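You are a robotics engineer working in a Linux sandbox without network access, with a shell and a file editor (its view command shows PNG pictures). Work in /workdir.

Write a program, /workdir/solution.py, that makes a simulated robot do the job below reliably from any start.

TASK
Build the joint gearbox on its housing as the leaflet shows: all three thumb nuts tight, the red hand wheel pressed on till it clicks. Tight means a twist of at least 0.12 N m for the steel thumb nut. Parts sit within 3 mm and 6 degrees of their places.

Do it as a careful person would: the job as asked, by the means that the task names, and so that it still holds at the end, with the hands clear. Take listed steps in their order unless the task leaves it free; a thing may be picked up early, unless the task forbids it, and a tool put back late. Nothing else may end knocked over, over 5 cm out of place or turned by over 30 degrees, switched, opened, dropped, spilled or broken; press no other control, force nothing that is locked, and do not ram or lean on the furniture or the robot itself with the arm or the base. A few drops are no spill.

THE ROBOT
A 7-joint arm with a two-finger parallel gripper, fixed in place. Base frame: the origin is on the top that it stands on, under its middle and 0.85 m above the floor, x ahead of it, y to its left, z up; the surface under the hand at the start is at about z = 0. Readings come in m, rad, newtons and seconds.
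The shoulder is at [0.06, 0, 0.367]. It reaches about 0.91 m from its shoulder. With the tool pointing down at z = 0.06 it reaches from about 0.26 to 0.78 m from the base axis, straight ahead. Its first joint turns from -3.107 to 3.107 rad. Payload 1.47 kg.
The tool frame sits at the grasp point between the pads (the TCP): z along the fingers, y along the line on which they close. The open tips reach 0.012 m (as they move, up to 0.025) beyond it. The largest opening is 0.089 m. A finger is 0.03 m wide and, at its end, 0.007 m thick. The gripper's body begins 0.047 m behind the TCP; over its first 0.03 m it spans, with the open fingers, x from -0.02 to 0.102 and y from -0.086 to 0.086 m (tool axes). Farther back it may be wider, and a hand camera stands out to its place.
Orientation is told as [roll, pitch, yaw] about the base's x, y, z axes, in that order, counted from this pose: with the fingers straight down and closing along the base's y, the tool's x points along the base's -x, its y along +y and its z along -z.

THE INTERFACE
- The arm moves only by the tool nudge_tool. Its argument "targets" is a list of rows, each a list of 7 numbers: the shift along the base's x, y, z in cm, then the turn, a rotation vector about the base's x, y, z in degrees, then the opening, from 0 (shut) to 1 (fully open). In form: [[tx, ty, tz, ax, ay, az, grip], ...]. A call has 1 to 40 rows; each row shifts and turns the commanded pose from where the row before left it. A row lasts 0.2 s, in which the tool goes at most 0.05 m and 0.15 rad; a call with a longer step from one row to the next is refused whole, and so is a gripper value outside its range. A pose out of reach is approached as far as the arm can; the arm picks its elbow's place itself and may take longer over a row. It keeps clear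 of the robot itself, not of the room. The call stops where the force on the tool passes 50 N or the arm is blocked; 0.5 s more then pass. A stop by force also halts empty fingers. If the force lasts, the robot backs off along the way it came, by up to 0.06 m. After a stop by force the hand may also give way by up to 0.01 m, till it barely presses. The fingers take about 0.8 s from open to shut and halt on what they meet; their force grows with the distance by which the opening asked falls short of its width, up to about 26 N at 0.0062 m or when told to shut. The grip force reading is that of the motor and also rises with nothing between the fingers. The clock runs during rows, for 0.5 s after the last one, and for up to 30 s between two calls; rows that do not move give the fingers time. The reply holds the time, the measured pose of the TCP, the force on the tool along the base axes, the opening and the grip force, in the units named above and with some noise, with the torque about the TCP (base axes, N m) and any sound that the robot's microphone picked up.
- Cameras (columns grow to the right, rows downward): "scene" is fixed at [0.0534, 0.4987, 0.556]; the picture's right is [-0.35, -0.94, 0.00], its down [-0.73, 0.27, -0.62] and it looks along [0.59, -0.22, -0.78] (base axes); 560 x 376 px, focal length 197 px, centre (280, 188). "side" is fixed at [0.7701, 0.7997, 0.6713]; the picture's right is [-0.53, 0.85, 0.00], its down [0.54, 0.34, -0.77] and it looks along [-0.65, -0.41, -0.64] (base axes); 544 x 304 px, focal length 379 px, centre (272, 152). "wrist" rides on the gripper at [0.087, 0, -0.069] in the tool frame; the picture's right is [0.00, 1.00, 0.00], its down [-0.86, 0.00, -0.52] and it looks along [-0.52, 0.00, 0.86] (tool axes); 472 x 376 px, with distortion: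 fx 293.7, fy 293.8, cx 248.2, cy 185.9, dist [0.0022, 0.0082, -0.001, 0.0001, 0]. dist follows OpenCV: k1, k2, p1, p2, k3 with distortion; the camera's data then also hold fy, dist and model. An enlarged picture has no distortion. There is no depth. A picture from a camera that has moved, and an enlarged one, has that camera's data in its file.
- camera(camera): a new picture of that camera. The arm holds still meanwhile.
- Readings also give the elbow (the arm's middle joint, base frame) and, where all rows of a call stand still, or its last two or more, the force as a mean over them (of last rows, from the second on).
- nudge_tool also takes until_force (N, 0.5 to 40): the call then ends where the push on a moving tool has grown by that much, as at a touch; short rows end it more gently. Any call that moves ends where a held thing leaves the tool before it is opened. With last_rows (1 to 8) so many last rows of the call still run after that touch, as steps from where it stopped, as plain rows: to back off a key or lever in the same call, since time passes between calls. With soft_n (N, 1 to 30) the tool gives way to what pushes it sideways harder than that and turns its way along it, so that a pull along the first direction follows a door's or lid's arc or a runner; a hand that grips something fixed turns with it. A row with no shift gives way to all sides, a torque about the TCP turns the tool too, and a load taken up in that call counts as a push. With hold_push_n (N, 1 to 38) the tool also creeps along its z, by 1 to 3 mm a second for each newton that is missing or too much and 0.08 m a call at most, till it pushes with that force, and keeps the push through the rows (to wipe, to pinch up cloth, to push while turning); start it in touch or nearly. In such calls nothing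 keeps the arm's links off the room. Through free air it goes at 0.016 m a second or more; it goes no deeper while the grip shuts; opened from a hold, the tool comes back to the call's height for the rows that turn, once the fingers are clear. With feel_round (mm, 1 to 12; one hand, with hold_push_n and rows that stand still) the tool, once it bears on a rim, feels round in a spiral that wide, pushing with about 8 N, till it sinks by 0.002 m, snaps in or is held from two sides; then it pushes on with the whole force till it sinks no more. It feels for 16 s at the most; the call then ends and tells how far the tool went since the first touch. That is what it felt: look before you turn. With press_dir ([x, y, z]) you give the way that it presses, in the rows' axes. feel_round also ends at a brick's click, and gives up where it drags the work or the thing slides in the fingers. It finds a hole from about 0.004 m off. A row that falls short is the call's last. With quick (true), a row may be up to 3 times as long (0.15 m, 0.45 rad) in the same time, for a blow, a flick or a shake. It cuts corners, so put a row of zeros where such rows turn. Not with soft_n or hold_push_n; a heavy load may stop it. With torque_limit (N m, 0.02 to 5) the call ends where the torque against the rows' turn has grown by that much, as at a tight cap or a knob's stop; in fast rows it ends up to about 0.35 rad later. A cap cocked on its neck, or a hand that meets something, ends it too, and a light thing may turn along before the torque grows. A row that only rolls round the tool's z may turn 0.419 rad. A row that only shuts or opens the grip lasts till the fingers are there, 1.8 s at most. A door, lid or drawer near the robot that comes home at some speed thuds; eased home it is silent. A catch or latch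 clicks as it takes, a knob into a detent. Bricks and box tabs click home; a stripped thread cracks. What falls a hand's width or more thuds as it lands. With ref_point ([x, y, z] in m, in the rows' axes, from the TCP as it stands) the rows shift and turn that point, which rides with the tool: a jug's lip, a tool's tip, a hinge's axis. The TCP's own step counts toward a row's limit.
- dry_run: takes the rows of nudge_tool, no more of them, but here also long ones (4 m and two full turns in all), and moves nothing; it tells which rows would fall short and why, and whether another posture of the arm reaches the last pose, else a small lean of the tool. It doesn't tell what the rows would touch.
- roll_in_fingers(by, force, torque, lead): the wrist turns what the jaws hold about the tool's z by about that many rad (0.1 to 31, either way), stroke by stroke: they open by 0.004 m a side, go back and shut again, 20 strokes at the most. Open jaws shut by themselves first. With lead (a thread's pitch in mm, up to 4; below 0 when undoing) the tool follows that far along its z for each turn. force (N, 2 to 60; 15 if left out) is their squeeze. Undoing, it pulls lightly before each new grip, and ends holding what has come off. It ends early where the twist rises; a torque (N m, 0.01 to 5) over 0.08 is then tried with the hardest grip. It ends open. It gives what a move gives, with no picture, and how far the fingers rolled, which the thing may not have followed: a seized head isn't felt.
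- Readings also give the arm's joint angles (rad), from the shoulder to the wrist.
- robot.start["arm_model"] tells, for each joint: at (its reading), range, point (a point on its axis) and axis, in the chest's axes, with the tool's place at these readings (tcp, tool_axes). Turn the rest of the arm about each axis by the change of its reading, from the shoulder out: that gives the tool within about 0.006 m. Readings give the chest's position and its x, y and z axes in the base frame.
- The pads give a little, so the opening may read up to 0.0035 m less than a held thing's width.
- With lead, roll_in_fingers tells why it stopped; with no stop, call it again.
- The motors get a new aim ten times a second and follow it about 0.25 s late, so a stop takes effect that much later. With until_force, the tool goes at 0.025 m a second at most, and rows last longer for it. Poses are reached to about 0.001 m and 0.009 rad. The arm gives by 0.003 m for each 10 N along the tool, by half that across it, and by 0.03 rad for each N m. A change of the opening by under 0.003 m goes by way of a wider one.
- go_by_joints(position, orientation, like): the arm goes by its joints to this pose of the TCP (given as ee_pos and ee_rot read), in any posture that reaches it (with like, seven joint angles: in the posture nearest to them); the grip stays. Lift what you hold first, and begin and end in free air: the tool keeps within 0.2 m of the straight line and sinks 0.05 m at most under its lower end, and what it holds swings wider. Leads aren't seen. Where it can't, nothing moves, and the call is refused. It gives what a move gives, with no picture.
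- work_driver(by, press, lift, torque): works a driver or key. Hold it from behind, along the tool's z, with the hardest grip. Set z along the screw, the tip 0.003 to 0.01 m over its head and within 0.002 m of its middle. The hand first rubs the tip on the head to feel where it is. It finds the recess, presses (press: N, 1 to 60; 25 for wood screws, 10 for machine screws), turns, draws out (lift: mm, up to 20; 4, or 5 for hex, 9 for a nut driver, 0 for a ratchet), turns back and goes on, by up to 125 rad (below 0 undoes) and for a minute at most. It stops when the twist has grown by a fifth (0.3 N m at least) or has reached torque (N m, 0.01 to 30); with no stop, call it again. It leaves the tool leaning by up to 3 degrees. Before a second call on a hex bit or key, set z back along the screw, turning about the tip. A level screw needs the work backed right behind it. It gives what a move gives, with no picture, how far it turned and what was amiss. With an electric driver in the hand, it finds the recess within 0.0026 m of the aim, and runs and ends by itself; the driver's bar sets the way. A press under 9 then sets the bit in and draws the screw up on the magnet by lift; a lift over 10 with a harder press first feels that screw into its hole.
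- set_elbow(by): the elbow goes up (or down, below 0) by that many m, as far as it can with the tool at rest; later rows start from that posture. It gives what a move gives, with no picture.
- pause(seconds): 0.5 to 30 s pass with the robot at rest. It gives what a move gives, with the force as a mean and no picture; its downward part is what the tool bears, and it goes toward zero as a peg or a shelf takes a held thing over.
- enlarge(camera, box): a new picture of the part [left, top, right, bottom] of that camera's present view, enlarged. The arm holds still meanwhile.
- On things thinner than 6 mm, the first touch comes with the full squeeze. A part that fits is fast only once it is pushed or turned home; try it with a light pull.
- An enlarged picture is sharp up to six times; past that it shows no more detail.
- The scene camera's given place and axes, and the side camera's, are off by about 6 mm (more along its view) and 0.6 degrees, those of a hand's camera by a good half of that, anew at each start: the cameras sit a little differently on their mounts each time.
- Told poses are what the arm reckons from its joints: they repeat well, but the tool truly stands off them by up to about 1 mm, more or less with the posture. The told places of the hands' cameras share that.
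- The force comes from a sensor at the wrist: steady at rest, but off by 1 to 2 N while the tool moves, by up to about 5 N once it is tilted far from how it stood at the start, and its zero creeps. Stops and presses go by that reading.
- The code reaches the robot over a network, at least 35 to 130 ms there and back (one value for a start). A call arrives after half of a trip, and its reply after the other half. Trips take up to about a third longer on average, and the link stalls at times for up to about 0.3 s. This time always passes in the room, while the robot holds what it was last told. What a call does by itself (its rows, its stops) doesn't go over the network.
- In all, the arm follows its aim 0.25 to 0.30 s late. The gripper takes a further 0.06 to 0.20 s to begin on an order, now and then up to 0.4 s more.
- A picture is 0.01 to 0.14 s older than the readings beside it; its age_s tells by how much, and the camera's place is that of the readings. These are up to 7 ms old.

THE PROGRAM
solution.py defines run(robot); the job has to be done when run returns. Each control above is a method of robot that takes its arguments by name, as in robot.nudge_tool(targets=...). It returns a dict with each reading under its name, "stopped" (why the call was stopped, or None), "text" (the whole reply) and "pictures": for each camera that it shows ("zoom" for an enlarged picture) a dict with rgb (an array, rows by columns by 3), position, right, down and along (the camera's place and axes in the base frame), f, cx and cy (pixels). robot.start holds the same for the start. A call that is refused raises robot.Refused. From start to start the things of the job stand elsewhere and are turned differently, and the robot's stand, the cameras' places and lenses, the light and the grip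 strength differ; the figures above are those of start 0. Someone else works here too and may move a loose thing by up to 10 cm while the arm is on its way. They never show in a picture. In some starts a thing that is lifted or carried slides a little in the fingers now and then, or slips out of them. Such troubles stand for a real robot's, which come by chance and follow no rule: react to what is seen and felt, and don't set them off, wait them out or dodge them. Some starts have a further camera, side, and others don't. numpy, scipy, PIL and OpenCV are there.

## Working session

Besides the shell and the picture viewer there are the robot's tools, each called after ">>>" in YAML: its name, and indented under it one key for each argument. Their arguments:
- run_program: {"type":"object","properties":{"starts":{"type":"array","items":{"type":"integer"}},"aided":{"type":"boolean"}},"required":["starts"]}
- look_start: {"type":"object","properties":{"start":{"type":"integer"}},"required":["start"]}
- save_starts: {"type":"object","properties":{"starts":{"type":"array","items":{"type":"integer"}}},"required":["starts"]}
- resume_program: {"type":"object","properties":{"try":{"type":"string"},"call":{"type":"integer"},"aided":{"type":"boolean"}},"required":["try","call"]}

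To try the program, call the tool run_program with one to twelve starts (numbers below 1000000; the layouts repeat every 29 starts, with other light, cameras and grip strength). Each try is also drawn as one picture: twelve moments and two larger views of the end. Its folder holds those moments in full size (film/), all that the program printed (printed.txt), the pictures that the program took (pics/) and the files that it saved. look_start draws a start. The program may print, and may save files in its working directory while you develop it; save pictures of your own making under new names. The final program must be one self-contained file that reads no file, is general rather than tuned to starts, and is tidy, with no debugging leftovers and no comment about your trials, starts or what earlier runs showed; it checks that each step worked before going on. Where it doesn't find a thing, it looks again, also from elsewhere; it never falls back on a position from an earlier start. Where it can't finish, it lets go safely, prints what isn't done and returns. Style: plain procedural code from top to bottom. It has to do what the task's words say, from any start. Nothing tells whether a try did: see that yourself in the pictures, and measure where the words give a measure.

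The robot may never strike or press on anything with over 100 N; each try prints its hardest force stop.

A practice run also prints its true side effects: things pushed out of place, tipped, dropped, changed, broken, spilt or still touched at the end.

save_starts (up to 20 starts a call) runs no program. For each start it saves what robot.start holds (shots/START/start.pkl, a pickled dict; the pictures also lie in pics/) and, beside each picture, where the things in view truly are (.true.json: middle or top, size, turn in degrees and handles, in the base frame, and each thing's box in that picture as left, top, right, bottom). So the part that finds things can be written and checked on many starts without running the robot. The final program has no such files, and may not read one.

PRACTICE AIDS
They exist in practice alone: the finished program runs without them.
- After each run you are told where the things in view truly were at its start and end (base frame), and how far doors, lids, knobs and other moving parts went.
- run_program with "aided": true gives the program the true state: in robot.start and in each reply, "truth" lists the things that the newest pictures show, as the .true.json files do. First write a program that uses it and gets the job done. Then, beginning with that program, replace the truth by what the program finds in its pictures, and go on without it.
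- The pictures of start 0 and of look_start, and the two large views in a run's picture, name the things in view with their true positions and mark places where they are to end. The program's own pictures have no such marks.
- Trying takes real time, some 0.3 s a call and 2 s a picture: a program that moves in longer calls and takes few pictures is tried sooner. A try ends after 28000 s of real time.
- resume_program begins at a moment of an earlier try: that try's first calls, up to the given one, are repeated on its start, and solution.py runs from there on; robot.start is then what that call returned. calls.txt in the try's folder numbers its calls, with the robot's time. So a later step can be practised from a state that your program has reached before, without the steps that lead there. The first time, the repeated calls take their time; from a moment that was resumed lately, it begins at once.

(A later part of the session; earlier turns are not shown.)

```bash
cd /workdir && ls && ls dev old && wc -l dev/*.py
```

```text
__pycache__
build.sh
dev
lg.sh
lib0.py
mont.py
old
pics
runs
shots
solution.py
start0
dev:
a_core.py
a_head.py
a_sizes.py
b_core.py
base0.py
c_pics.py
cache
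cal007.pkl
d_fit.py
e_room.py
ed.py
env.py
env0.py
f_move.py
fake.py
g_look.py
h_map.py
i_find.py
j_plan.py
k_survey.py
l_hand.py
t_calib.py
t_fake.py
t_find.py
t_plan.py
x_collect.py
x_nut.py
x_survey.py
z_dev.py

old:
a_core.py
a_head.py
a_sizes.py
b_core.py
base0.py
c_pics.py
d_fit.py
e_room.py
env.py
env0.py
f_move.py
fake.py
g_look.py
h_map.py
i_find.py
j_plan.py
k_survey.py
l_hand.py
t_calib.py
t_fake.py
t_find.py
t_plan.py
x_collect.py
x_nut.py
x_survey.py
z_dev.py
   138 dev/a_core.py
    19 dev/a_head.py
    65 dev/a_sizes.py
   122 dev/b_core.py
    37 dev/base0.py
    79 dev/c_pics.py
   119 dev/d_fit.py
   100 dev/e_room.py
     4 dev/ed.py
    55 dev/env.py
     1 dev/env0.py
   119 dev/f_move.py
    24 dev/fake.py
   104 dev/g_look.py
    79 dev/h_map.py
   238 dev/i_find.py
   188 dev/j_plan.py
   115 dev/k_survey.py
   224 dev/l_hand.py
    52 dev/t_calib.py
    24 dev/t_fake.py
    17 dev/t_find.py
    14 dev/t_plan.py
    47 dev/x_collect.py
    33 dev/x_nut.py
    33 dev/x_survey.py
    29 dev/z_dev.py
  2079 total
```

```bash
cd /workdir && cat dev/a_head.py dev/a_sizes.py dev/b_core.py dev/ed.py build.sh
```

```text
"""Builds the joint gearbox on its housing, in the order of the leaflet.

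Lengths are in metres, angles in radians. A pose is a 4 x 4 matrix; a part's own frame has its origin in the middle
of its underside and z along its axis.
"""
from functools import lru_cache
import pickle, time  # DEV

import cv2
import numpy as np
from scipy import ndimage
from scipy.spatial import cKDTree
from scipy.spatial.transform import Rotation

MM = 0.001
DEG = np.pi / 180
X, Y, Z = np.eye(3)
TOOL_DOWN = np.diag([-1.0, 1.0, -1.0])
FULL_OPENING = 88.9 * MM

# A shape is made of rounds (x, y, radius, bottom, top); mouths (x, y, radius, height) are the rims on their faces.
# Grips (distance from the axis, width, bottom, top) are the places where the fingers may close on it.
PINS = [(52 * np.cos(k * 40 * DEG), 52 * np.sin(k * 40 * DEG)) for k in range(9)]
STUDS = PINS[::3]
LEGS = [(29.5, 0), (0, 29.5), (-29.5, 0), (0, -29.5)]
SHAPES_MM = {
    "housing": {"rounds": [(0, 0, 65.5, -10, 0), (0, 0, 2.9, 0, 29)] + [(x, y, 2.8, 26, 40) for x, y in STUDS]
                + [(x, y, 3.5, 0, 26) for x, y in PINS],
                "mouths": [(0, 0, 2.2, 30)] + [(x, y, 2, 41) if (x, y) in STUDS else (x, y, 2.5, 27) for x, y in PINS]},
    "pegs": {"rounds": [(x, y, 3, 0, 23) for x in (-90, -45, 0) for y in (185, 230, 275)] + [(70, 125, 3, 0, 27)]},
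    "shaft": {"rounds": [(3, 0, 10, 0, 12), (0, 0, 6, 12, 51.5)], "mouths": [(0, 0, 3.2, 0), (0, 0, 5, 53)],
              "grips": [(0, 12, 31, 51), (0, 12, 16, 36)]},
    "bearing": {"rounds": [(0, 0, 16, 0, 12)], "mouths": [(0, 0, r, z) for r in (14.4, 11.95, 10.2) for z in (0, 12)],
                "grips": [(0, 32, 0, 12)]},
    "disc": {"rounds": [(0, 0, 44.65, 0, 10), (0, 0, 20.5, 10, 20)],
             "mouths": [(0, 0, 16.2, 20)] + [(x, y, 7, 10) for x, y in LEGS], "grips": [(0, 41, 10, 20)]},
    "roller": {"rounds": [(0, 0, 7, 0, 20)], "mouths": [(0, 0, 3.8, 0), (0, 0, 3.8, 20)], "grips": [(0, 14, 0, 20)]},
    "ring": {"rounds": [(0, 0, 64, 0, 8)], "mouths": [(0, 0, 39.75, 8)] + [(x, y, 4, 8) for x, y in PINS],
             "grips": [(50.3, 27.4, 0, 8), (-50.3, 27.4, 0, 8)],
             "solid": [(51.9 * np.cos(k * 10 * DEG), 51.9 * np.sin(k * 10 * DEG), 12.3, 0, 8) for k in range(36)]},
    "nut": {"rounds": [(0, 0, 7, 0, 4), (0, 0, 10.8, 4, 14)], "mouths": [(0, 0, 3.3, 0), (0, 0, 3.3, 14)],
            "grips": [(0, 21.6, 4, 14)]},
    "flange": {"rounds": [(0, 0, 36, 18, 26), (0, 0, 14, 26, 38)] + [(x, y, 3.5, 0, 18) for x, y in LEGS],
               "mouths": [(0, 0, 6.3, 38)], "grips": [(0, 28, 26, 38), (0, 72, 18, 26)]},
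    "wheel": {"rounds": [(0, 0, 16.5, 0, 18)], "mouths": [(0, 0, 6.2, 0)], "grips": [(0, 33, 0, 18)]},
}
SHAPES = {kind: {key: np.array(sizes) * MM for key, sizes in shape.items()} for kind, shape in SHAPES_MM.items()}
COUNTS = {"disc": 1, "flange": 1, "ring": 1, "wheel": 1, "shaft": 1, "roller": 9, "nut": 3, "bearing": 1}
REPEATS = {"shaft": 360 * DEG, "disc": 90 * DEG, "ring": 40 * DEG, "flange": 90 * DEG}  # the others are round
TWO_FACED = ("bearing", "roller")
GREY = ("bearing", "ring")
FLAT = ("disc", "flange", "ring")
LEVEL = [0.01, 0.01, 0.01, 1e-5, 1e-5, 0.5]  # the slack of a fit that keeps a part's axis as it is
DISC_RADIUS = SHAPES["disc"]["rounds"][0, 2]
DISC_LOBES = np.array([-2.96, -0.26, 0]) * MM
BOARD_HALF = np.array([0.125, 0.31])
BOARD_TOP = 18 * MM
WOOD_TINT = np.array([0.17, 0.30])  # logarithms of red over green and of green over blue
PLATE_HALF = 75 * MM
FLOOR_RADIUS = 64 * MM
FLOOR_TOP = 38 * MM
# The board, the housing's plate with the strips round it, and the two sticks under the ring, in the board's frame.
BOARD_BOXES = np.array([[(-125, -310, -100), (125, 310, 18)], [(-84, -84, 0), (84, 84, 29)],
                        [(11, -302, 0), (20, -169, 26)], [(91, -302, 0), (100, -169, 26)]]) * MM

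# The robot's own stand, in the base frame.
STAND_BOXES = np.array([[(-0.137, -0.131, 0.068), (0.139, 0.216, 0.102)]])
STAND_ROUNDS = np.array([(0, 0, 0.107, 0, 0.1), (0.06, 0, 0.066, 0.1, 0.3), (0.06, 0, 0.085, 0.27, 0.43),
                         (-0.1, 0.168, 0.05, 0.1, 1.0)])

# The map of the other things round the board.
MAP_CELL = 4 * MM
MAP_CORNER = np.array([-0.48, -0.66, 0])
MAP_CELLS = (240, 330, 120)
UNSEEN_HEIGHT = 0.31
EYE_HEIGHT = 0.46

PLAY = 7 * MM    # the fingers open this much wider than the part
HOVER = 35 * MM  # the way on which the hand goes straight in and out
LEANS = np.array([0] + [sign * lean for lean in (10, 20, 30, 45, 60, 70, 90, 120, 150, 170) for sign in (1, -1)]) * DEG

# Heights of a part's underside over the housing's floor: where it sits, and where it meets what it goes onto.
SEAT_HEIGHTS = {"shaft": 0, "bearing": 0, "disc": 0, "roller": 0, "ring": 20, "nut": 28, "flange": 2, "wheel": 41}
ENTRY_HEIGHTS = {"shaft": 30, "bearing": 53, "disc": 53, "roller": 41, "ring": 53, "nut": 41, "flange": 35, "wheel": 53}

arm = {}    # the robot, its model and its latest readings
world = {}  # what has been seen: board, housing, loose parts, built parts, other things


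# ---------------------------------------------------------------- geometry

def unit(v):
    return v / np.maximum(np.linalg.norm(v, axis=-1, keepdims=True), 1e-12)


def turn(rotvec):
    return Rotation.from_rotvec(rotvec).as_matrix()


def rotvec_of(matrix):
    return Rotation.from_matrix(matrix).as_rotvec()


def pose(position=(0, 0, 0), axes=np.eye(3)):
    result = np.eye(4)
    result[:3, :3], result[:3, 3] = axes, position
    return result


def spun(angle):
    return pose(axes=turn(Z * angle))


def shifted(frame, shift):
    return pose(frame[:3, 3] + shift, frame[:3, :3])


def inverse(frame):
    return pose(-frame[:3, :3].T @ frame[:3, 3], frame[:3, :3].T)


def apply(frame, points):
    return np.asarray(points) @ frame[:3, :3].T + frame[:3, 3]


def angle_between(a, b):
    return np.arccos(np.clip(unit(a) @ unit(b), -1, 1))


def turn_onto(a, b):
    """The smallest rotation that takes direction a to direction b."""
    axis = np.cross(a, b)
    if np.linalg.norm(axis) < 1e-9:
        axis = np.cross(a, X if abs(unit(a)[0]) < 0.9 else Y)
    return turn(unit(axis) * angle_between(a, b))


def heading(frame):
    return np.arctan2(frame[1, 0], frame[0, 0])


def radial(angles):
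    return np.stack([np.cos(angles), np.sin(angles), np.zeros_like(angles)], -1)


def around(count):
    return np.arange(count) * 2 * np.pi / count


def grid(*axes):
    return np.stack(np.meshgrid(*axes, indexing="ij"), -1)


# ---------------------------------------------------------------- kinematics

def forward(joints):
    """Tool poses, joint points and joint axes for an array of postures."""
    model = arm["model"]
    joints = np.atleast_2d(joints)
    axes_now = np.tile(np.eye(3), (len(joints), 1, 1))
    origin = np.tile(arm["chest"], (len(joints), 1))
    points, axes = [], []
    for k in range(7):
        point, axis = np.array(model["point"][k]), unit(np.array(model["axis"][k]))
        points.append(axes_now @ point + origin)
        axes.append(axes_now @ axis)
        cross = np.cross(np.eye(3), axis)
        change = (joints[:, k] - model["at"][k])[:, None, None]
        axes_now = axes_now @ (np.eye(3) + np.sin(change) * cross + (1 - np.cos(change)) * (cross @ cross))
        origin = points[-1] - axes_now @ point
    tool = np.tile(np.eye(4), (len(joints), 1, 1))
    tool[:, :3, :3] = axes_now @ np.array(model["tool_axes"]).T
    tool[:, :3, 3] = axes_now @ np.array(model["tcp"]) + origin
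    return tool, np.stack(points, 1), np.stack(axes, 1)


def solve_joints(tools, seeds, rounds=25):
    """Postures near the seeds that reach the tool poses with the elbow kept upright, and which of them do."""
    joints = np.array(seeds, float)
    low, high = np.array(arm["model"]["range"]).T + [[0.12], [-0.12]]
    low[3], low[6], high[6] = 0.65, -np.inf, np.inf
    free = [0, 1, 3, 4, 5, 6]
    for _ in range(rounds):
        now, points, axes = forward(joints)
        error = np.hstack([tools[:, :3, 3] - now[:, :3, 3],
                           0.3 * rotvec_of(tools[:, :3, :3] @ now[:, :3, :3].transpose(0, 2, 1))])
        rates = np.concatenate([np.cross(axes, now[:, None, :3, 3] - points), 0.3 * axes], 2)[:, free]
        step = np.linalg.solve(rates @ rates.transpose(0, 2, 1) + 1e-4 * np.eye(6), rates @ error[..., None])[..., 0]
        joints[:, free] += step / np.maximum(1, np.abs(step).max(1, keepdims=True) / 0.4)
        joints = np.clip(joints, low, high)
    return joints, np.linalg.norm(error, axis=1) < 0.5 * MM


def postures(tools):
    """The usual posture for each tool pose, and whether it exists."""
    tools = np.asarray(tools)
    wrist = tools[:, :3, 3] - 0.25 * tools[:, :3, 2] - arm["chest"]
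    seeds = np.tile([0, 0.4, 0, 1.9, 0, 0.85, 0.0], (len(tools), 1))
    seeds[:, 0] = np.arctan2(wrist[:, 1], wrist[:, 0])
    rest = forward(seeds)[0][:, :3, :3].transpose(0, 2, 1) @ tools[:, :3, :3]
    seeds[:, 6] = np.arctan2(rest[:, 1, 0] - rest[:, 0, 1], rest[:, 0, 0] + rest[:, 1, 1])
    joints, reached = solve_joints(tools, seeds)
    joints[:, 6] = (joints[:, 6] + np.pi) % (2 * np.pi) - np.pi
    return joints, reached & (np.abs(joints[:, 6]) < arm["model"]["range"][6][1] - 0.15)


def sub(f,a,b,n=1):
    s=open('/workdir/dev/'+f).read(); assert a in s,(f,a); open('/workdir/dev/'+f,'w').write(s.replace(a,b) if n==0 else s.replace(a,b,n))
def between(f,a,b,new):
    s=open('/workdir/dev/'+f).read(); i=s.index(a); j=s.index(b,i) if b else len(s); open('/workdir/dev/'+f,'w').write(s[:i]+new+s[j:])
#!/bin/bash
# concatenates the pieces; "./build.sh final" strips the DEV lines
cd /workdir/dev && cat a_head.py a_sizes.py b_core.py c_pics.py d_fit.py e_room.py f_move.py g_look.py h_map.py i_find.py j_plan.py k_survey.py l_hand.py > ../solution.py
if [ "$1" = final ]; then sed -i '/# DEV$/d' ../solution.py; else cat z_dev.py "$@" >> ../solution.py; fi
python3 -m py_compile ../solution.py
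```

```bash
cd /workdir && cat dev/c_pics.py dev/d_fit.py dev/e_room.py dev/f_move.py
```

```text
# ---------------------------------------------------------------- pictures

def as_view(picture, correction=np.eye(4)):
    """A picture as a pinhole view: its pixels, the camera's pose and its lens."""
    rgb = picture["rgb"]
    centre = np.array([picture["cx"], picture["cy"]]) - 0.5
    if picture.get("dist") is not None:
        lens = np.array([[picture["f"], 0, centre[0]], [0, picture["fy"], centre[1]], [0, 0, 1]])
        pinhole = np.array([[picture["f"], 0, centre[0]], [0, picture["f"], centre[1]], [0, 0, 1]])
        maps = cv2.initUndistortRectifyMap(lens, np.array(picture["dist"], float), None, pinhole,
                                           rgb.shape[1::-1], cv2.CV_32FC1)
        rgb = cv2.remap(rgb, *maps, cv2.INTER_CUBIC, borderMode=cv2.BORDER_REPLICATE)
    axes = turn(rotvec_of(np.column_stack([picture["right"], picture["down"], picture["along"]])))
    return {"rgb": rgb, "camera": pose(picture["position"], axes) @ correction, "f": picture["f"], "centre": centre}


def project(view, points):
    """Pixel places (column, row) and depths of points."""
    local = (np.asarray(points) - view["camera"][:3, 3]) @ view["camera"][:3, :3]
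    depth = np.maximum(local[..., 2], 1e-4)
    return view["centre"] + view["f"] * local[..., :2] / depth[..., None], depth


def rays(view, pixels):
    """Directions through pixels, scaled to a depth of one."""
    flat = (np.asarray(pixels) - view["centre"]) / view["f"]
    return np.concatenate([flat, np.ones_like(flat[..., :1])], -1) @ view["camera"][:3, :3].T


def on_level(view, pixels, height):
    eye, ray = view["camera"][:3, 3], rays(view, pixels)
    return eye + ray * ((height - eye[2]) / np.minimum(ray[..., 2:], -1e-6))


def in_picture(view, pixels, border=0):
    return ((pixels >= border) & (pixels <= np.array(view["rgb"].shape[1::-1]) - 1 - border)).all(-1)


def sample(image, pixels):
    """The image's values at a two-dimensional array of pixel places."""
    pixels = np.clip(pixels, -1e4, 1e4).astype(np.float32)
    return cv2.remap(image, pixels[..., 0], pixels[..., 1], cv2.INTER_LINEAR, borderMode=cv2.BORDER_REPLICATE)


def log_colours(rgb):
    return np.log(rgb.astype(np.float32) + 8)


def spot_board(view):
    """The rough pose of the board, by its wood and the housing in its middle, and how well that matches."""
    step = 5 * MM
    places = grid(np.arange(-0.9, 1.3, step), np.arange(-1.2, 1.2, step), [0.025])[:, :, 0]
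    pixels = project(view, places)[0]
    seen = in_picture(view, pixels)
    colours = sample(log_colours(view["rgb"]), pixels)
    warmth = colours[..., 0] - colours[..., 2]
    warmth = np.clip(warmth - np.median(warmth[seen]), -0.3, 0.35) * seen
    light = (colours[..., 0] - np.median(colours[seen][:, 0])) * seen

    def likeness(image, template, floor):
        template = (template - template.mean()) / template.std() / template.size
        spread = cv2.blur(image * image, template.shape) - cv2.blur(image, template.shape) ** 2
        return cv2.filter2D(image, -1, template.astype(np.float32)) / np.sqrt(np.abs(spread) + floor ** 2)

    best = (-1, None)
    offsets = np.arange(-72, 73) * step
    for angle in np.arange(0, 180, 3) * DEG:
        local = np.abs(grid(offsets, offsets, [0])[:, :, 0] @ turn(Z * angle))
        board = (local[..., :2] < BOARD_HALF).all(-1) * 1.0
        plate = (local[..., :2] < PLATE_HALF).all(-1) * 1.0
        floor = (np.linalg.norm(local, axis=-1) < FLOOR_RADIUS) * 1.0
        score = (likeness(warmth, board - 2 * plate + floor, 0.03)
                 + likeness(light, (floor - plate)[53:-53, 53:-53], 0.1)) / 2
        spot = np.unravel_index(score.argmax(), score.shape)
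        if score[spot] > best[0]:
            best = (score[spot], pose(places[spot] * [1, 1, 0], turn(Z * angle)))
    return best


# ---------------------------------------------------------------- fitting outlines to pictures

def line(start, end, count):
    """Points along a straight edge, each with the edge's direction."""
    points = np.linspace(start, end, count)
    return np.hstack([points, np.tile(unit(points[-1] - points[0]), (count, 1))])


def behind_rounds(rounds, points, eye):
    """Which points are hidden from the eye by upright cylinders (x, y, radius, bottom, top)."""
    x, y, radius, bottom, top = (np.asarray(rounds) + [0, 0, -0.1 * MM, 0.1 * MM, -0.1 * MM]).T[:, :, None]
    ray = eye - points + 1e-9
    dx, dy = points[:, 0] - x, points[:, 1] - y
    flat = ray[:, 0] ** 2 + ray[:, 1] ** 2
    middle = -(dx * ray[:, 0] + dy * ray[:, 1]) / flat
    half = np.sqrt(np.maximum(middle ** 2 - (dx ** 2 + dy ** 2 - radius ** 2) / flat, 0))
    ends = np.sort([(bottom - points[:, 2]) / ray[:, 2], (top - points[:, 2]) / ray[:, 2]], axis=0)
    return (np.minimum(middle + half, ends[1]) > np.maximum(np.maximum(middle - half, ends[0]), 0)).any(0)


def behind_boxes(boxes, frame, points, eye):
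    """Which points are hidden from the eye by boxes (lowest corner, highest corner) given in a frame."""
    points, eye = apply(inverse(frame), points), apply(inverse(frame), eye)
    ends = (np.asarray(boxes)[:, :, None] - points) / (eye - points + 1e-9)
    return (np.minimum(ends.max(1).min(-1), 0.8) > np.maximum(ends.min(1).max(-1), 0.002)).any(0)


def rim(x, y, radius, height, count):
    """Points round a rim, each with the rim's direction. The disc's rim is lobed."""
    angles = around(count)
    if radius == DISC_RADIUS:
        radius = (radius + np.cos(8 * np.outer(angles, [1, 2, 3])) @ DISC_LOBES)[:, None]
    points = radius * radial(angles) + [x, y, height]
    return np.hstack([points, unit(np.roll(points, -1, 0) - np.roll(points, 1, 0))])


def outline(shape, eye):
    """The edges of a shape that show from the eye, all in the shape's frame."""
    edges = []
    for x, y, radius, bottom, top in shape["rounds"]:
        count = int(np.clip(radius * 5000, 16, 128))
        for height, facing in ((bottom, eye[2] < bottom), (top, eye[2] > top)):
            edge = rim(x, y, radius, height, count)
            edges.append(edge[facing | ((np.cross(edge[:, 3:], Z) * (eye - edge[:, :3])).sum(1) > 0)])
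        away = np.hypot(eye[0] - x, eye[1] - y)
        if away > 1.2 * radius and radius != DISC_RADIUS:
            sides = np.arctan2(eye[1] - y, eye[0] - x) + np.arccos(radius / away) * np.array([1, -1])
            count = 2 + int((top - bottom) * 800 * away / np.linalg.norm(eye))
            for side in radius * radial(sides) + [x, y, 0]:
                edges.append(line(side + Z * (bottom + MM), side + Z * (top - MM), count))
    for x, y, radius, height in shape["mouths"]:
        edges.append(rim(x, y, radius, height, int(np.clip(radius * 5000, 20, 96))))
    edges = np.vstack(edges)
    return edges[~behind_rounds(shape["rounds"], edges[:, :3], eye)]


def edge_pixels(view, frame, edges):
    """Where a frame's edges fall in a view: their points, pixels, normals in the picture and depths."""
    points = apply(frame, edges[:, :3])
    pixels, depth = project(view, points)
    along = unit(project(view, apply(frame, edges[:, :3] + 1e-5 * edges[:, 3:]))[0] - pixels)
    keep = in_picture(view, pixels, 3)
    return points[keep], pixels[keep], (along[:, ::-1] * [1, -1])[keep], depth[keep]


def nearest_edges(view, pixels, normals, reach):
    """How many pixels along each normal the likeliest edge lies, and how sure that edge is (0 to 1)."""
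    if "tones" not in view:
        view["tones"] = np.sqrt(cv2.GaussianBlur(view["rgb"].astype(np.float32), (0, 0), 0.7) + 4)
    steps = np.arange(-np.ceil(reach) - 1, np.ceil(reach) + 1.1, 0.5)
    places = pixels[:, None] + steps[:, None] * normals[:, None]
    sideways = normals[:, None, ::-1] * [1, -1]
    profile = sum(sample(view["tones"], places + k * sideways) for k in (-1.5, 0, 1.5)) / 3
    slope = np.linalg.norm(np.gradient(profile, 0.5, axis=1), axis=2)
    before, here, after = slope[:, :-2], slope[:, 1:-1], slope[:, 2:]
    merit = np.sqrt(here) * np.exp(-0.7 * (steps[1:-1] / reach) ** 2) * ((here >= before) & (here > after))
    best = np.arange(len(pixels)), merit.argmax(1)
    fine = (before - after)[best] / np.minimum((before + after - 2 * here)[best], -1e-6) / 4
    sure = np.clip((here[best] - 0.12) / 0.4, 0, 1) * (merit[best] > 0)
    return steps[1:-1][best[1]] + np.clip(fine, -0.5, 0.5), sure


def fit(edges_of, frame, views, reaches, slack, slack_axes=np.eye(3), pivot=(0, 0, 0)):
    """Moves a frame till its edges lie on those in the views. Returns it and the share of its edges that are met.

    The search narrows through the reaches. Slack is how far the frame may be expected to shift along, and to turn
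    about, each of the slack axes."""
    first = frame
    weights = np.kron(np.eye(2), slack_axes.T) / np.array(slack)[:, None]
    met = []
    for reach in reaches:
        middle = apply(frame, pivot)
        rates, misses, trust, limits, met = [], [], [], [], []
        for view in views:
            points, pixels, normals, depth = edge_pixels(view, frame, edges_of(frame, view))
            if len(points) < 5:
                continue
            pixel = depth.mean() / view["f"]
            offset, sure = nearest_edges(view, pixels, normals, max(reach / pixel, 2))
            lean = ((pixels - view["centre"]) * normals).sum(1) / view["f"]
            across = np.column_stack([normals, -lean]) @ view["camera"][:3, :3].T
            rates.append(np.hstack([across, np.cross(points - middle, across)]))
            misses.append(offset * depth / view["f"])
            trust.append(sure)
            limits.append(np.full(len(points), max(reach / 3, 0.7 * pixel)))
            met.append(np.sqrt(sure) * np.exp(-(misses[-1] / max(0.6 * MM, 1.5 * pixel)) ** 2))
        if not rates:
            return frame, 0.0
        rates, misses, trust, limits = (np.concatenate(v) for v in (rates, misses, trust, limits))
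        strayed = np.r_[middle - apply(first, pivot), rotvec_of(frame[:3, :3] @ first[:3, :3].T)]
        step = np.zeros(6)
        for widen in (3, 1.5, 1, 1):
            weight = trust / (1 + ((misses - rates @ step) / (widen * limits)) ** 2) ** 2 / (0.4 * MM) ** 2
            step = np.linalg.solve(rates.T * weight @ rates + weights.T @ weights,
                                   rates.T @ (weight * misses) - weights.T @ weights @ strayed)
        frame = pose(middle + step[:3], turn(step[3:])) @ shifted(frame, -middle)
    return frame, float(np.concatenate(met).mean())




# ---------------------------------------------------------------- room for the arm

def fingertip(width):
    """How far the fingertips reach beyond the TCP at an opening."""
    return np.sqrt(0.055 ** 2 - (0.035465 - (FULL_OPENING - width) / 2) ** 2) - 0.030039


def hand_boxes(width):
    """Boxes round what the hand camera sees of the hand, in the tool frame."""
    tip, half = fingertip(width) / MM, width / 2 / MM
    boxes = [[(-17, half - 0.5, tip - 20), (17, half + 9, tip + 1)], [(-17, half - 0.5, -60), (17, half + 16, tip - 15)],
             [(-17, 0, -90), (17, half + 45, tip - 38)]]
    return np.sort(np.vstack([boxes, np.array(boxes) * [1, -1, 1]]), axis=1) * MM


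def hand_balls(width):
    """The hand as balls (x, y, z, radius) in the tool frame, with a margin on all but the fingers."""
    tip, half = fingertip(width) / MM, width / 2 / MM
    side = [(x, half + share * (7 + 0.45 * up), tip - up, 0)
            for x in range(-16, 17, 4) for share in (0, 0.5, 1) for up in (0, 5, 11, 18, 26)]
    side += [(x, half + out, tip - up, 10) for x in (-7, 7) for out, up in ((11, 35), (11, 48), (24, 48), (28, 62))]
    side += [(0, (half + 28) * (1 - share) + 38 * share, (tip - 62) * (1 - share) - 100 * share, 19)
             for share in (0.15, 0.5, 0.85)]
    side += [(0, y, z, 25) for y in (9, 28) for z in (-67, -85)]
    side += [(x, 20, z, 30) for x in (-14, 14) for z in (-100, -125, -150)]
    side += [(x, 5, z, 18) for x in (60, 80, 96) for z in (-73, -90)]
    middle = [(-38, 0, -96, 26), (60, 0, -115, 26)] + [(0, 0, z, 50) for z in (-185, -215, -245, -275)]
    return np.vstack([side, np.array(side) * [1, -1, 1, 1], middle]) * MM


def distance_outside(excess):
    return np.linalg.norm(np.maximum(excess, 0), axis=-1) + np.minimum(excess.max(-1), 0)


def gap_to_boxes(boxes, points):
    return np.min([distance_outside(np.maximum(low - points, points - high)) for low, high in np.asarray(boxes)], 0)


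def gap_to_rounds(rounds, points):
    east, north, up = points.T
    return np.min([distance_outside(np.column_stack([np.hypot(east - x, north - y) - radius,
                                                     np.maximum(bottom - up, up - top)]))
                   for x, y, radius, bottom, top in rounds], 0)


def solid_of(kind):
    return SHAPES[kind].get("solid", SHAPES[kind]["rounds"])


def gap_to_part(part, points):
    return gap_to_rounds(solid_of(part["kind"]), apply(inverse(part["pose"]), points))


def gap_to_ground(points):
    return np.minimum(points[:, 2], gap_to_boxes(BOARD_BOXES, apply(inverse(world["board"]), points)))


def gaps(balls, without=None):
    """How far balls (x, y, z, radius) are from everything known. Gaps of over 3 cm are not told apart."""
    points, radii = balls.reshape(-1, 4)[:, :3], balls.reshape(-1, 4)[:, 3]
    result = np.minimum(gap_to_boxes(STAND_BOXES, points), gap_to_rounds(STAND_ROUNDS, points))
    cells = (apply(inverse(world["map"]), points) - MAP_CORNER) / MAP_CELL
    result = np.minimum(result, ndimage.map_coordinates(world["free"], cells.T, order=1, mode="nearest"))
    low = np.flatnonzero(points[:, 2] - radii < 0.14)
    result[low] = np.minimum(result[low], gap_to_ground(points[low]))
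    for thing in world["fixed"] + world["parts"]:
        if thing is not without and thing is not arm["held"]:
            local = apply(inverse(thing["pose"]), points[low])
            x, y, radius, bottom, top = SHAPES[thing["kind"]]["rounds"].T
            bounds = np.min([x - radius, y - radius, bottom], 1), np.max([x + radius, y + radius, top], 1)
            near = low[np.maximum(bounds[0] - local, local - bounds[1]).max(1) < radii[low] + 0.03]
            result[near] = np.minimum(result[near], gap_to_part(thing, points[near]))
    return np.minimum(result - radii, 0.03).reshape(balls.shape[:-1])


def rim_points(kind):
    return np.vstack([rim(x, y, radius, z, 16 if radius < 0.02 else 48)[:, :3]
                      for x, y, radius, *ends in SHAPES[kind]["rounds"] for z in ends])


def carried(balls, tools):
    """Balls given in the tool frame, for each of the tool poses."""
    points = balls[:, :3] @ tools[:, :3, :3].transpose(0, 2, 1) + tools[:, None, :3, 3]
    return np.concatenate([points, np.broadcast_to(balls[:, 3:], (*points.shape[:2], 1))], -1)


def forearm_room(joints):
    points = forward(joints)[1]
    places = np.linspace(points[:, 3], points[:, 5], 8, axis=1)[:, 2:]
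    return gaps(np.concatenate([places, np.full((*places.shape[:2], 1), 0.075)], -1)).min(1)


def room(joints):
    """The smallest gap left round the forearm, the hand and what it holds, for each posture."""
    balls = hand_balls(arm["width"])
    if arm["held"]:
        balls = np.vstack([balls, np.pad(apply(arm["hold"], rim_points(arm["held"]["kind"])), ((0, 0), (0, 1)))])
    return np.minimum(gaps(carried(balls, forward(joints)[0])).min(1), forearm_room(joints))


# ---------------------------------------------------------------- moving

def note(reply):
    """Keeps the readings of a reply."""
    arm["tool"] = pose(reply["ee_pos"], Rotation.from_euler("xyz", reply["ee_rot"]).as_matrix() @ TOOL_DOWN)
    arm["joints"] = np.array(reply["joint angles"])
    arm["width"] = reply["grip_width"]
    arm["twist"] = reply["torque"][2]
    arm["sounds"] += [row for row in reply["text"].splitlines() if row.startswith("heard")]
    arm["aim"] = arm["tool"]
    arm["force"] = np.array(reply.get("mean force", reply["ft_force"]))  # DEV
    if "heard" in reply["text"]: log("  HEARD", arm["sounds"][-1:])  # DEV
    return reply


def is_at(tool, tolerance=5 * MM):
    return distance(arm["tool"], tool) < tolerance and np.linalg.norm(twist_between(arm["tool"], tool)) < 0.1


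def send(aims, **options):
    """Moves the tool from pose to pose, a row for each. Tells whether it ran through without a stop."""
    opening = float(np.clip(arm["opening"] / FULL_OPENING, 0, 1))
    for first in range(0, len(aims), 40):
        stops = [arm["aim"], *aims[first:first + 40]]
        rows = [np.r_[100 * (b - a)[:3, 3], twist_between(a, b) / DEG, opening].round(7).tolist()
                for a, b in zip(stops, stops[1:])]
        reply = note(arm["robot"].nudge_tool(targets=rows, **options))
        if "hold_push_n" in options or reply["stopped"] or not is_at(stops[-1], 2 * MM): log("  send", options, "err", (arm["tool"] - stops[-1])[:3, 3] * 1e3, "F", arm["force"], "w %.1f" % (arm["width"] * 1e3), extra(reply))  # DEV
        if reply["stopped"]:
            return False
        if "hold_push_n" not in options and is_at(stops[-1]):
            arm["aim"] = stops[-1]
    return True


def glide(goal, speed=0.15, rest=0, **options):
    """Moves the tool along a straight line, then stands still for so many rows. Tells whether nothing stopped it."""
    start = arm["aim"]
    shift, twist = (goal - start)[:3, 3], twist_between(start, goal)
    count = int(max(np.linalg.norm(shift) / (ROW_TIME * speed), np.linalg.norm(twist) / 0.12)) + 1
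    aims = [pose(start[:3, 3] + share * shift, turn(share * twist) @ start[:3, :3])
            for share in np.minimum(np.arange(1, count + rest + 1) / count, 1)]
    through = send(aims, **options)
    if not through and "until_force" in options:
        arm["aim"] = pose(start[:3, 3] + unit(shift) * (unit(shift) @ (arm["tool"] - start)[:3, 3]), goal[:3, :3])
    return through


def roll(angle, step=0.4, **options):
    """Turns the tool about its own axis. Tells whether nothing stopped it."""
    return send([arm["aim"] @ spun(part) for part in np.linspace(0, angle, int(abs(angle) / step) + 2)[1:]], **options)


def stand_still():
    glide(arm["aim"])


def set_fingers(opening, rest=0):
    arm["opening"] = opening
    glide(arm["aim"], rest=rest)


def swing_by_joints(joints, tool):
    """Lets the robot go to a posture. Tells whether nothing stopped it."""
    try:
        reply = note(arm["robot"].go_by_joints(
            position=tool[:3, 3].tolist(), like=joints.tolist(),
            orientation=Rotation.from_matrix(tool[:3, :3] @ TOOL_DOWN).as_euler("xyz").tolist()))
    except arm["robot"].Refused:
        log("  refused", sys.exc_info()[1], arm["joints"], joints)  # DEV
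        return True
    if reply["stopped"] or np.abs(arm["joints"] - joints).max() > 0.25: log("  swing", arm["joints"], joints, extra(reply))  # DEV
    if not reply["stopped"] and is_at(tool):
        arm["aim"] = tool
    return not reply["stopped"]


def swing_by_rows(joints, tool):
    """Leads the tool gently along the way that the joints take to a posture. Tells whether nothing stopped it."""
    fine = forward(np.linspace(arm["joints"], joints, 21))[0]
    pace = max(max(distance(a, b) / 0.035, np.linalg.norm(twist_between(a, b)) / 0.12) for a, b in zip(fine, fine[1:]))
    through = send([*forward(np.linspace(arm["joints"], joints, int(20 * pace) + 3))[0][1:-1], tool])
    if np.abs(arm["joints"] - joints).max() > 0.6: log("  rows", arm["joints"], joints)  # DEV
    return through


def swing(joints, tool=None):
    """Goes to a posture. Tells whether the tool got there."""
    tool = forward(joints)[0][0] if tool is None else tool
    first, second = (swing_by_rows, swing_by_joints) if arm["held"] else (swing_by_joints, swing_by_rows)
    return first(joints, tool) and (is_at(tool) or second(joints, tool)) and is_at(tool)


def travel(tool, joints):
    """Takes the tool to a pose on a free way. Tells whether it got there."""
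    start = arm["joints"]
    middle = radial((start[0] + joints[0]) / 2)
    between = pose(arm["shoulder"] * [1, 1, 0] + 0.38 * middle,
                   turn(Z * ((start[0] + joints[0] - start[6] - joints[6]) / 2 + np.pi)) @ TOOL_DOWN)
    ways = [[]]
    for rise in (0.04, 0.10, 0.20):
        found, reached = postures([shifted(arm["tool"], Z * rise), shifted(between, Z * (0.12 + rise)),
                                   shifted(tool, Z * rise)])
        ways += [list(found[use]) for use in ([0], [2], [1], [0, 2], [0, 1], [1, 2], [0, 1, 2]) if reached[use].all()]
    best = (-np.inf, None)
    for way in ways:
        stops = [start, *way, joints]
        path = np.vstack([np.linspace(a, b, 2 + int(np.abs(b - a).max() / 0.025)) for a, b in zip(stops, stops[1:])])
        left = room(path)
        places = forward(path)[0][:, :3, 3]
        wanted = np.minimum(0.015, np.min([left[end] + 0.2 * np.linalg.norm(places - places[end], axis=1)
                                           for end in (0, -1)], 0))
        best = max(best, ((left - wanted).min(), way), key=lambda entry: entry[0])
        if best[0] > -MM:
            break
    if best[0] < -MM: log("  tight way %.1f" % (best[0] * 1e3), len(best[1]))  # DEV
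    return best[0] > -8 * MM and all(swing(stop) for stop in best[1]) and swing(joints, tool)
```

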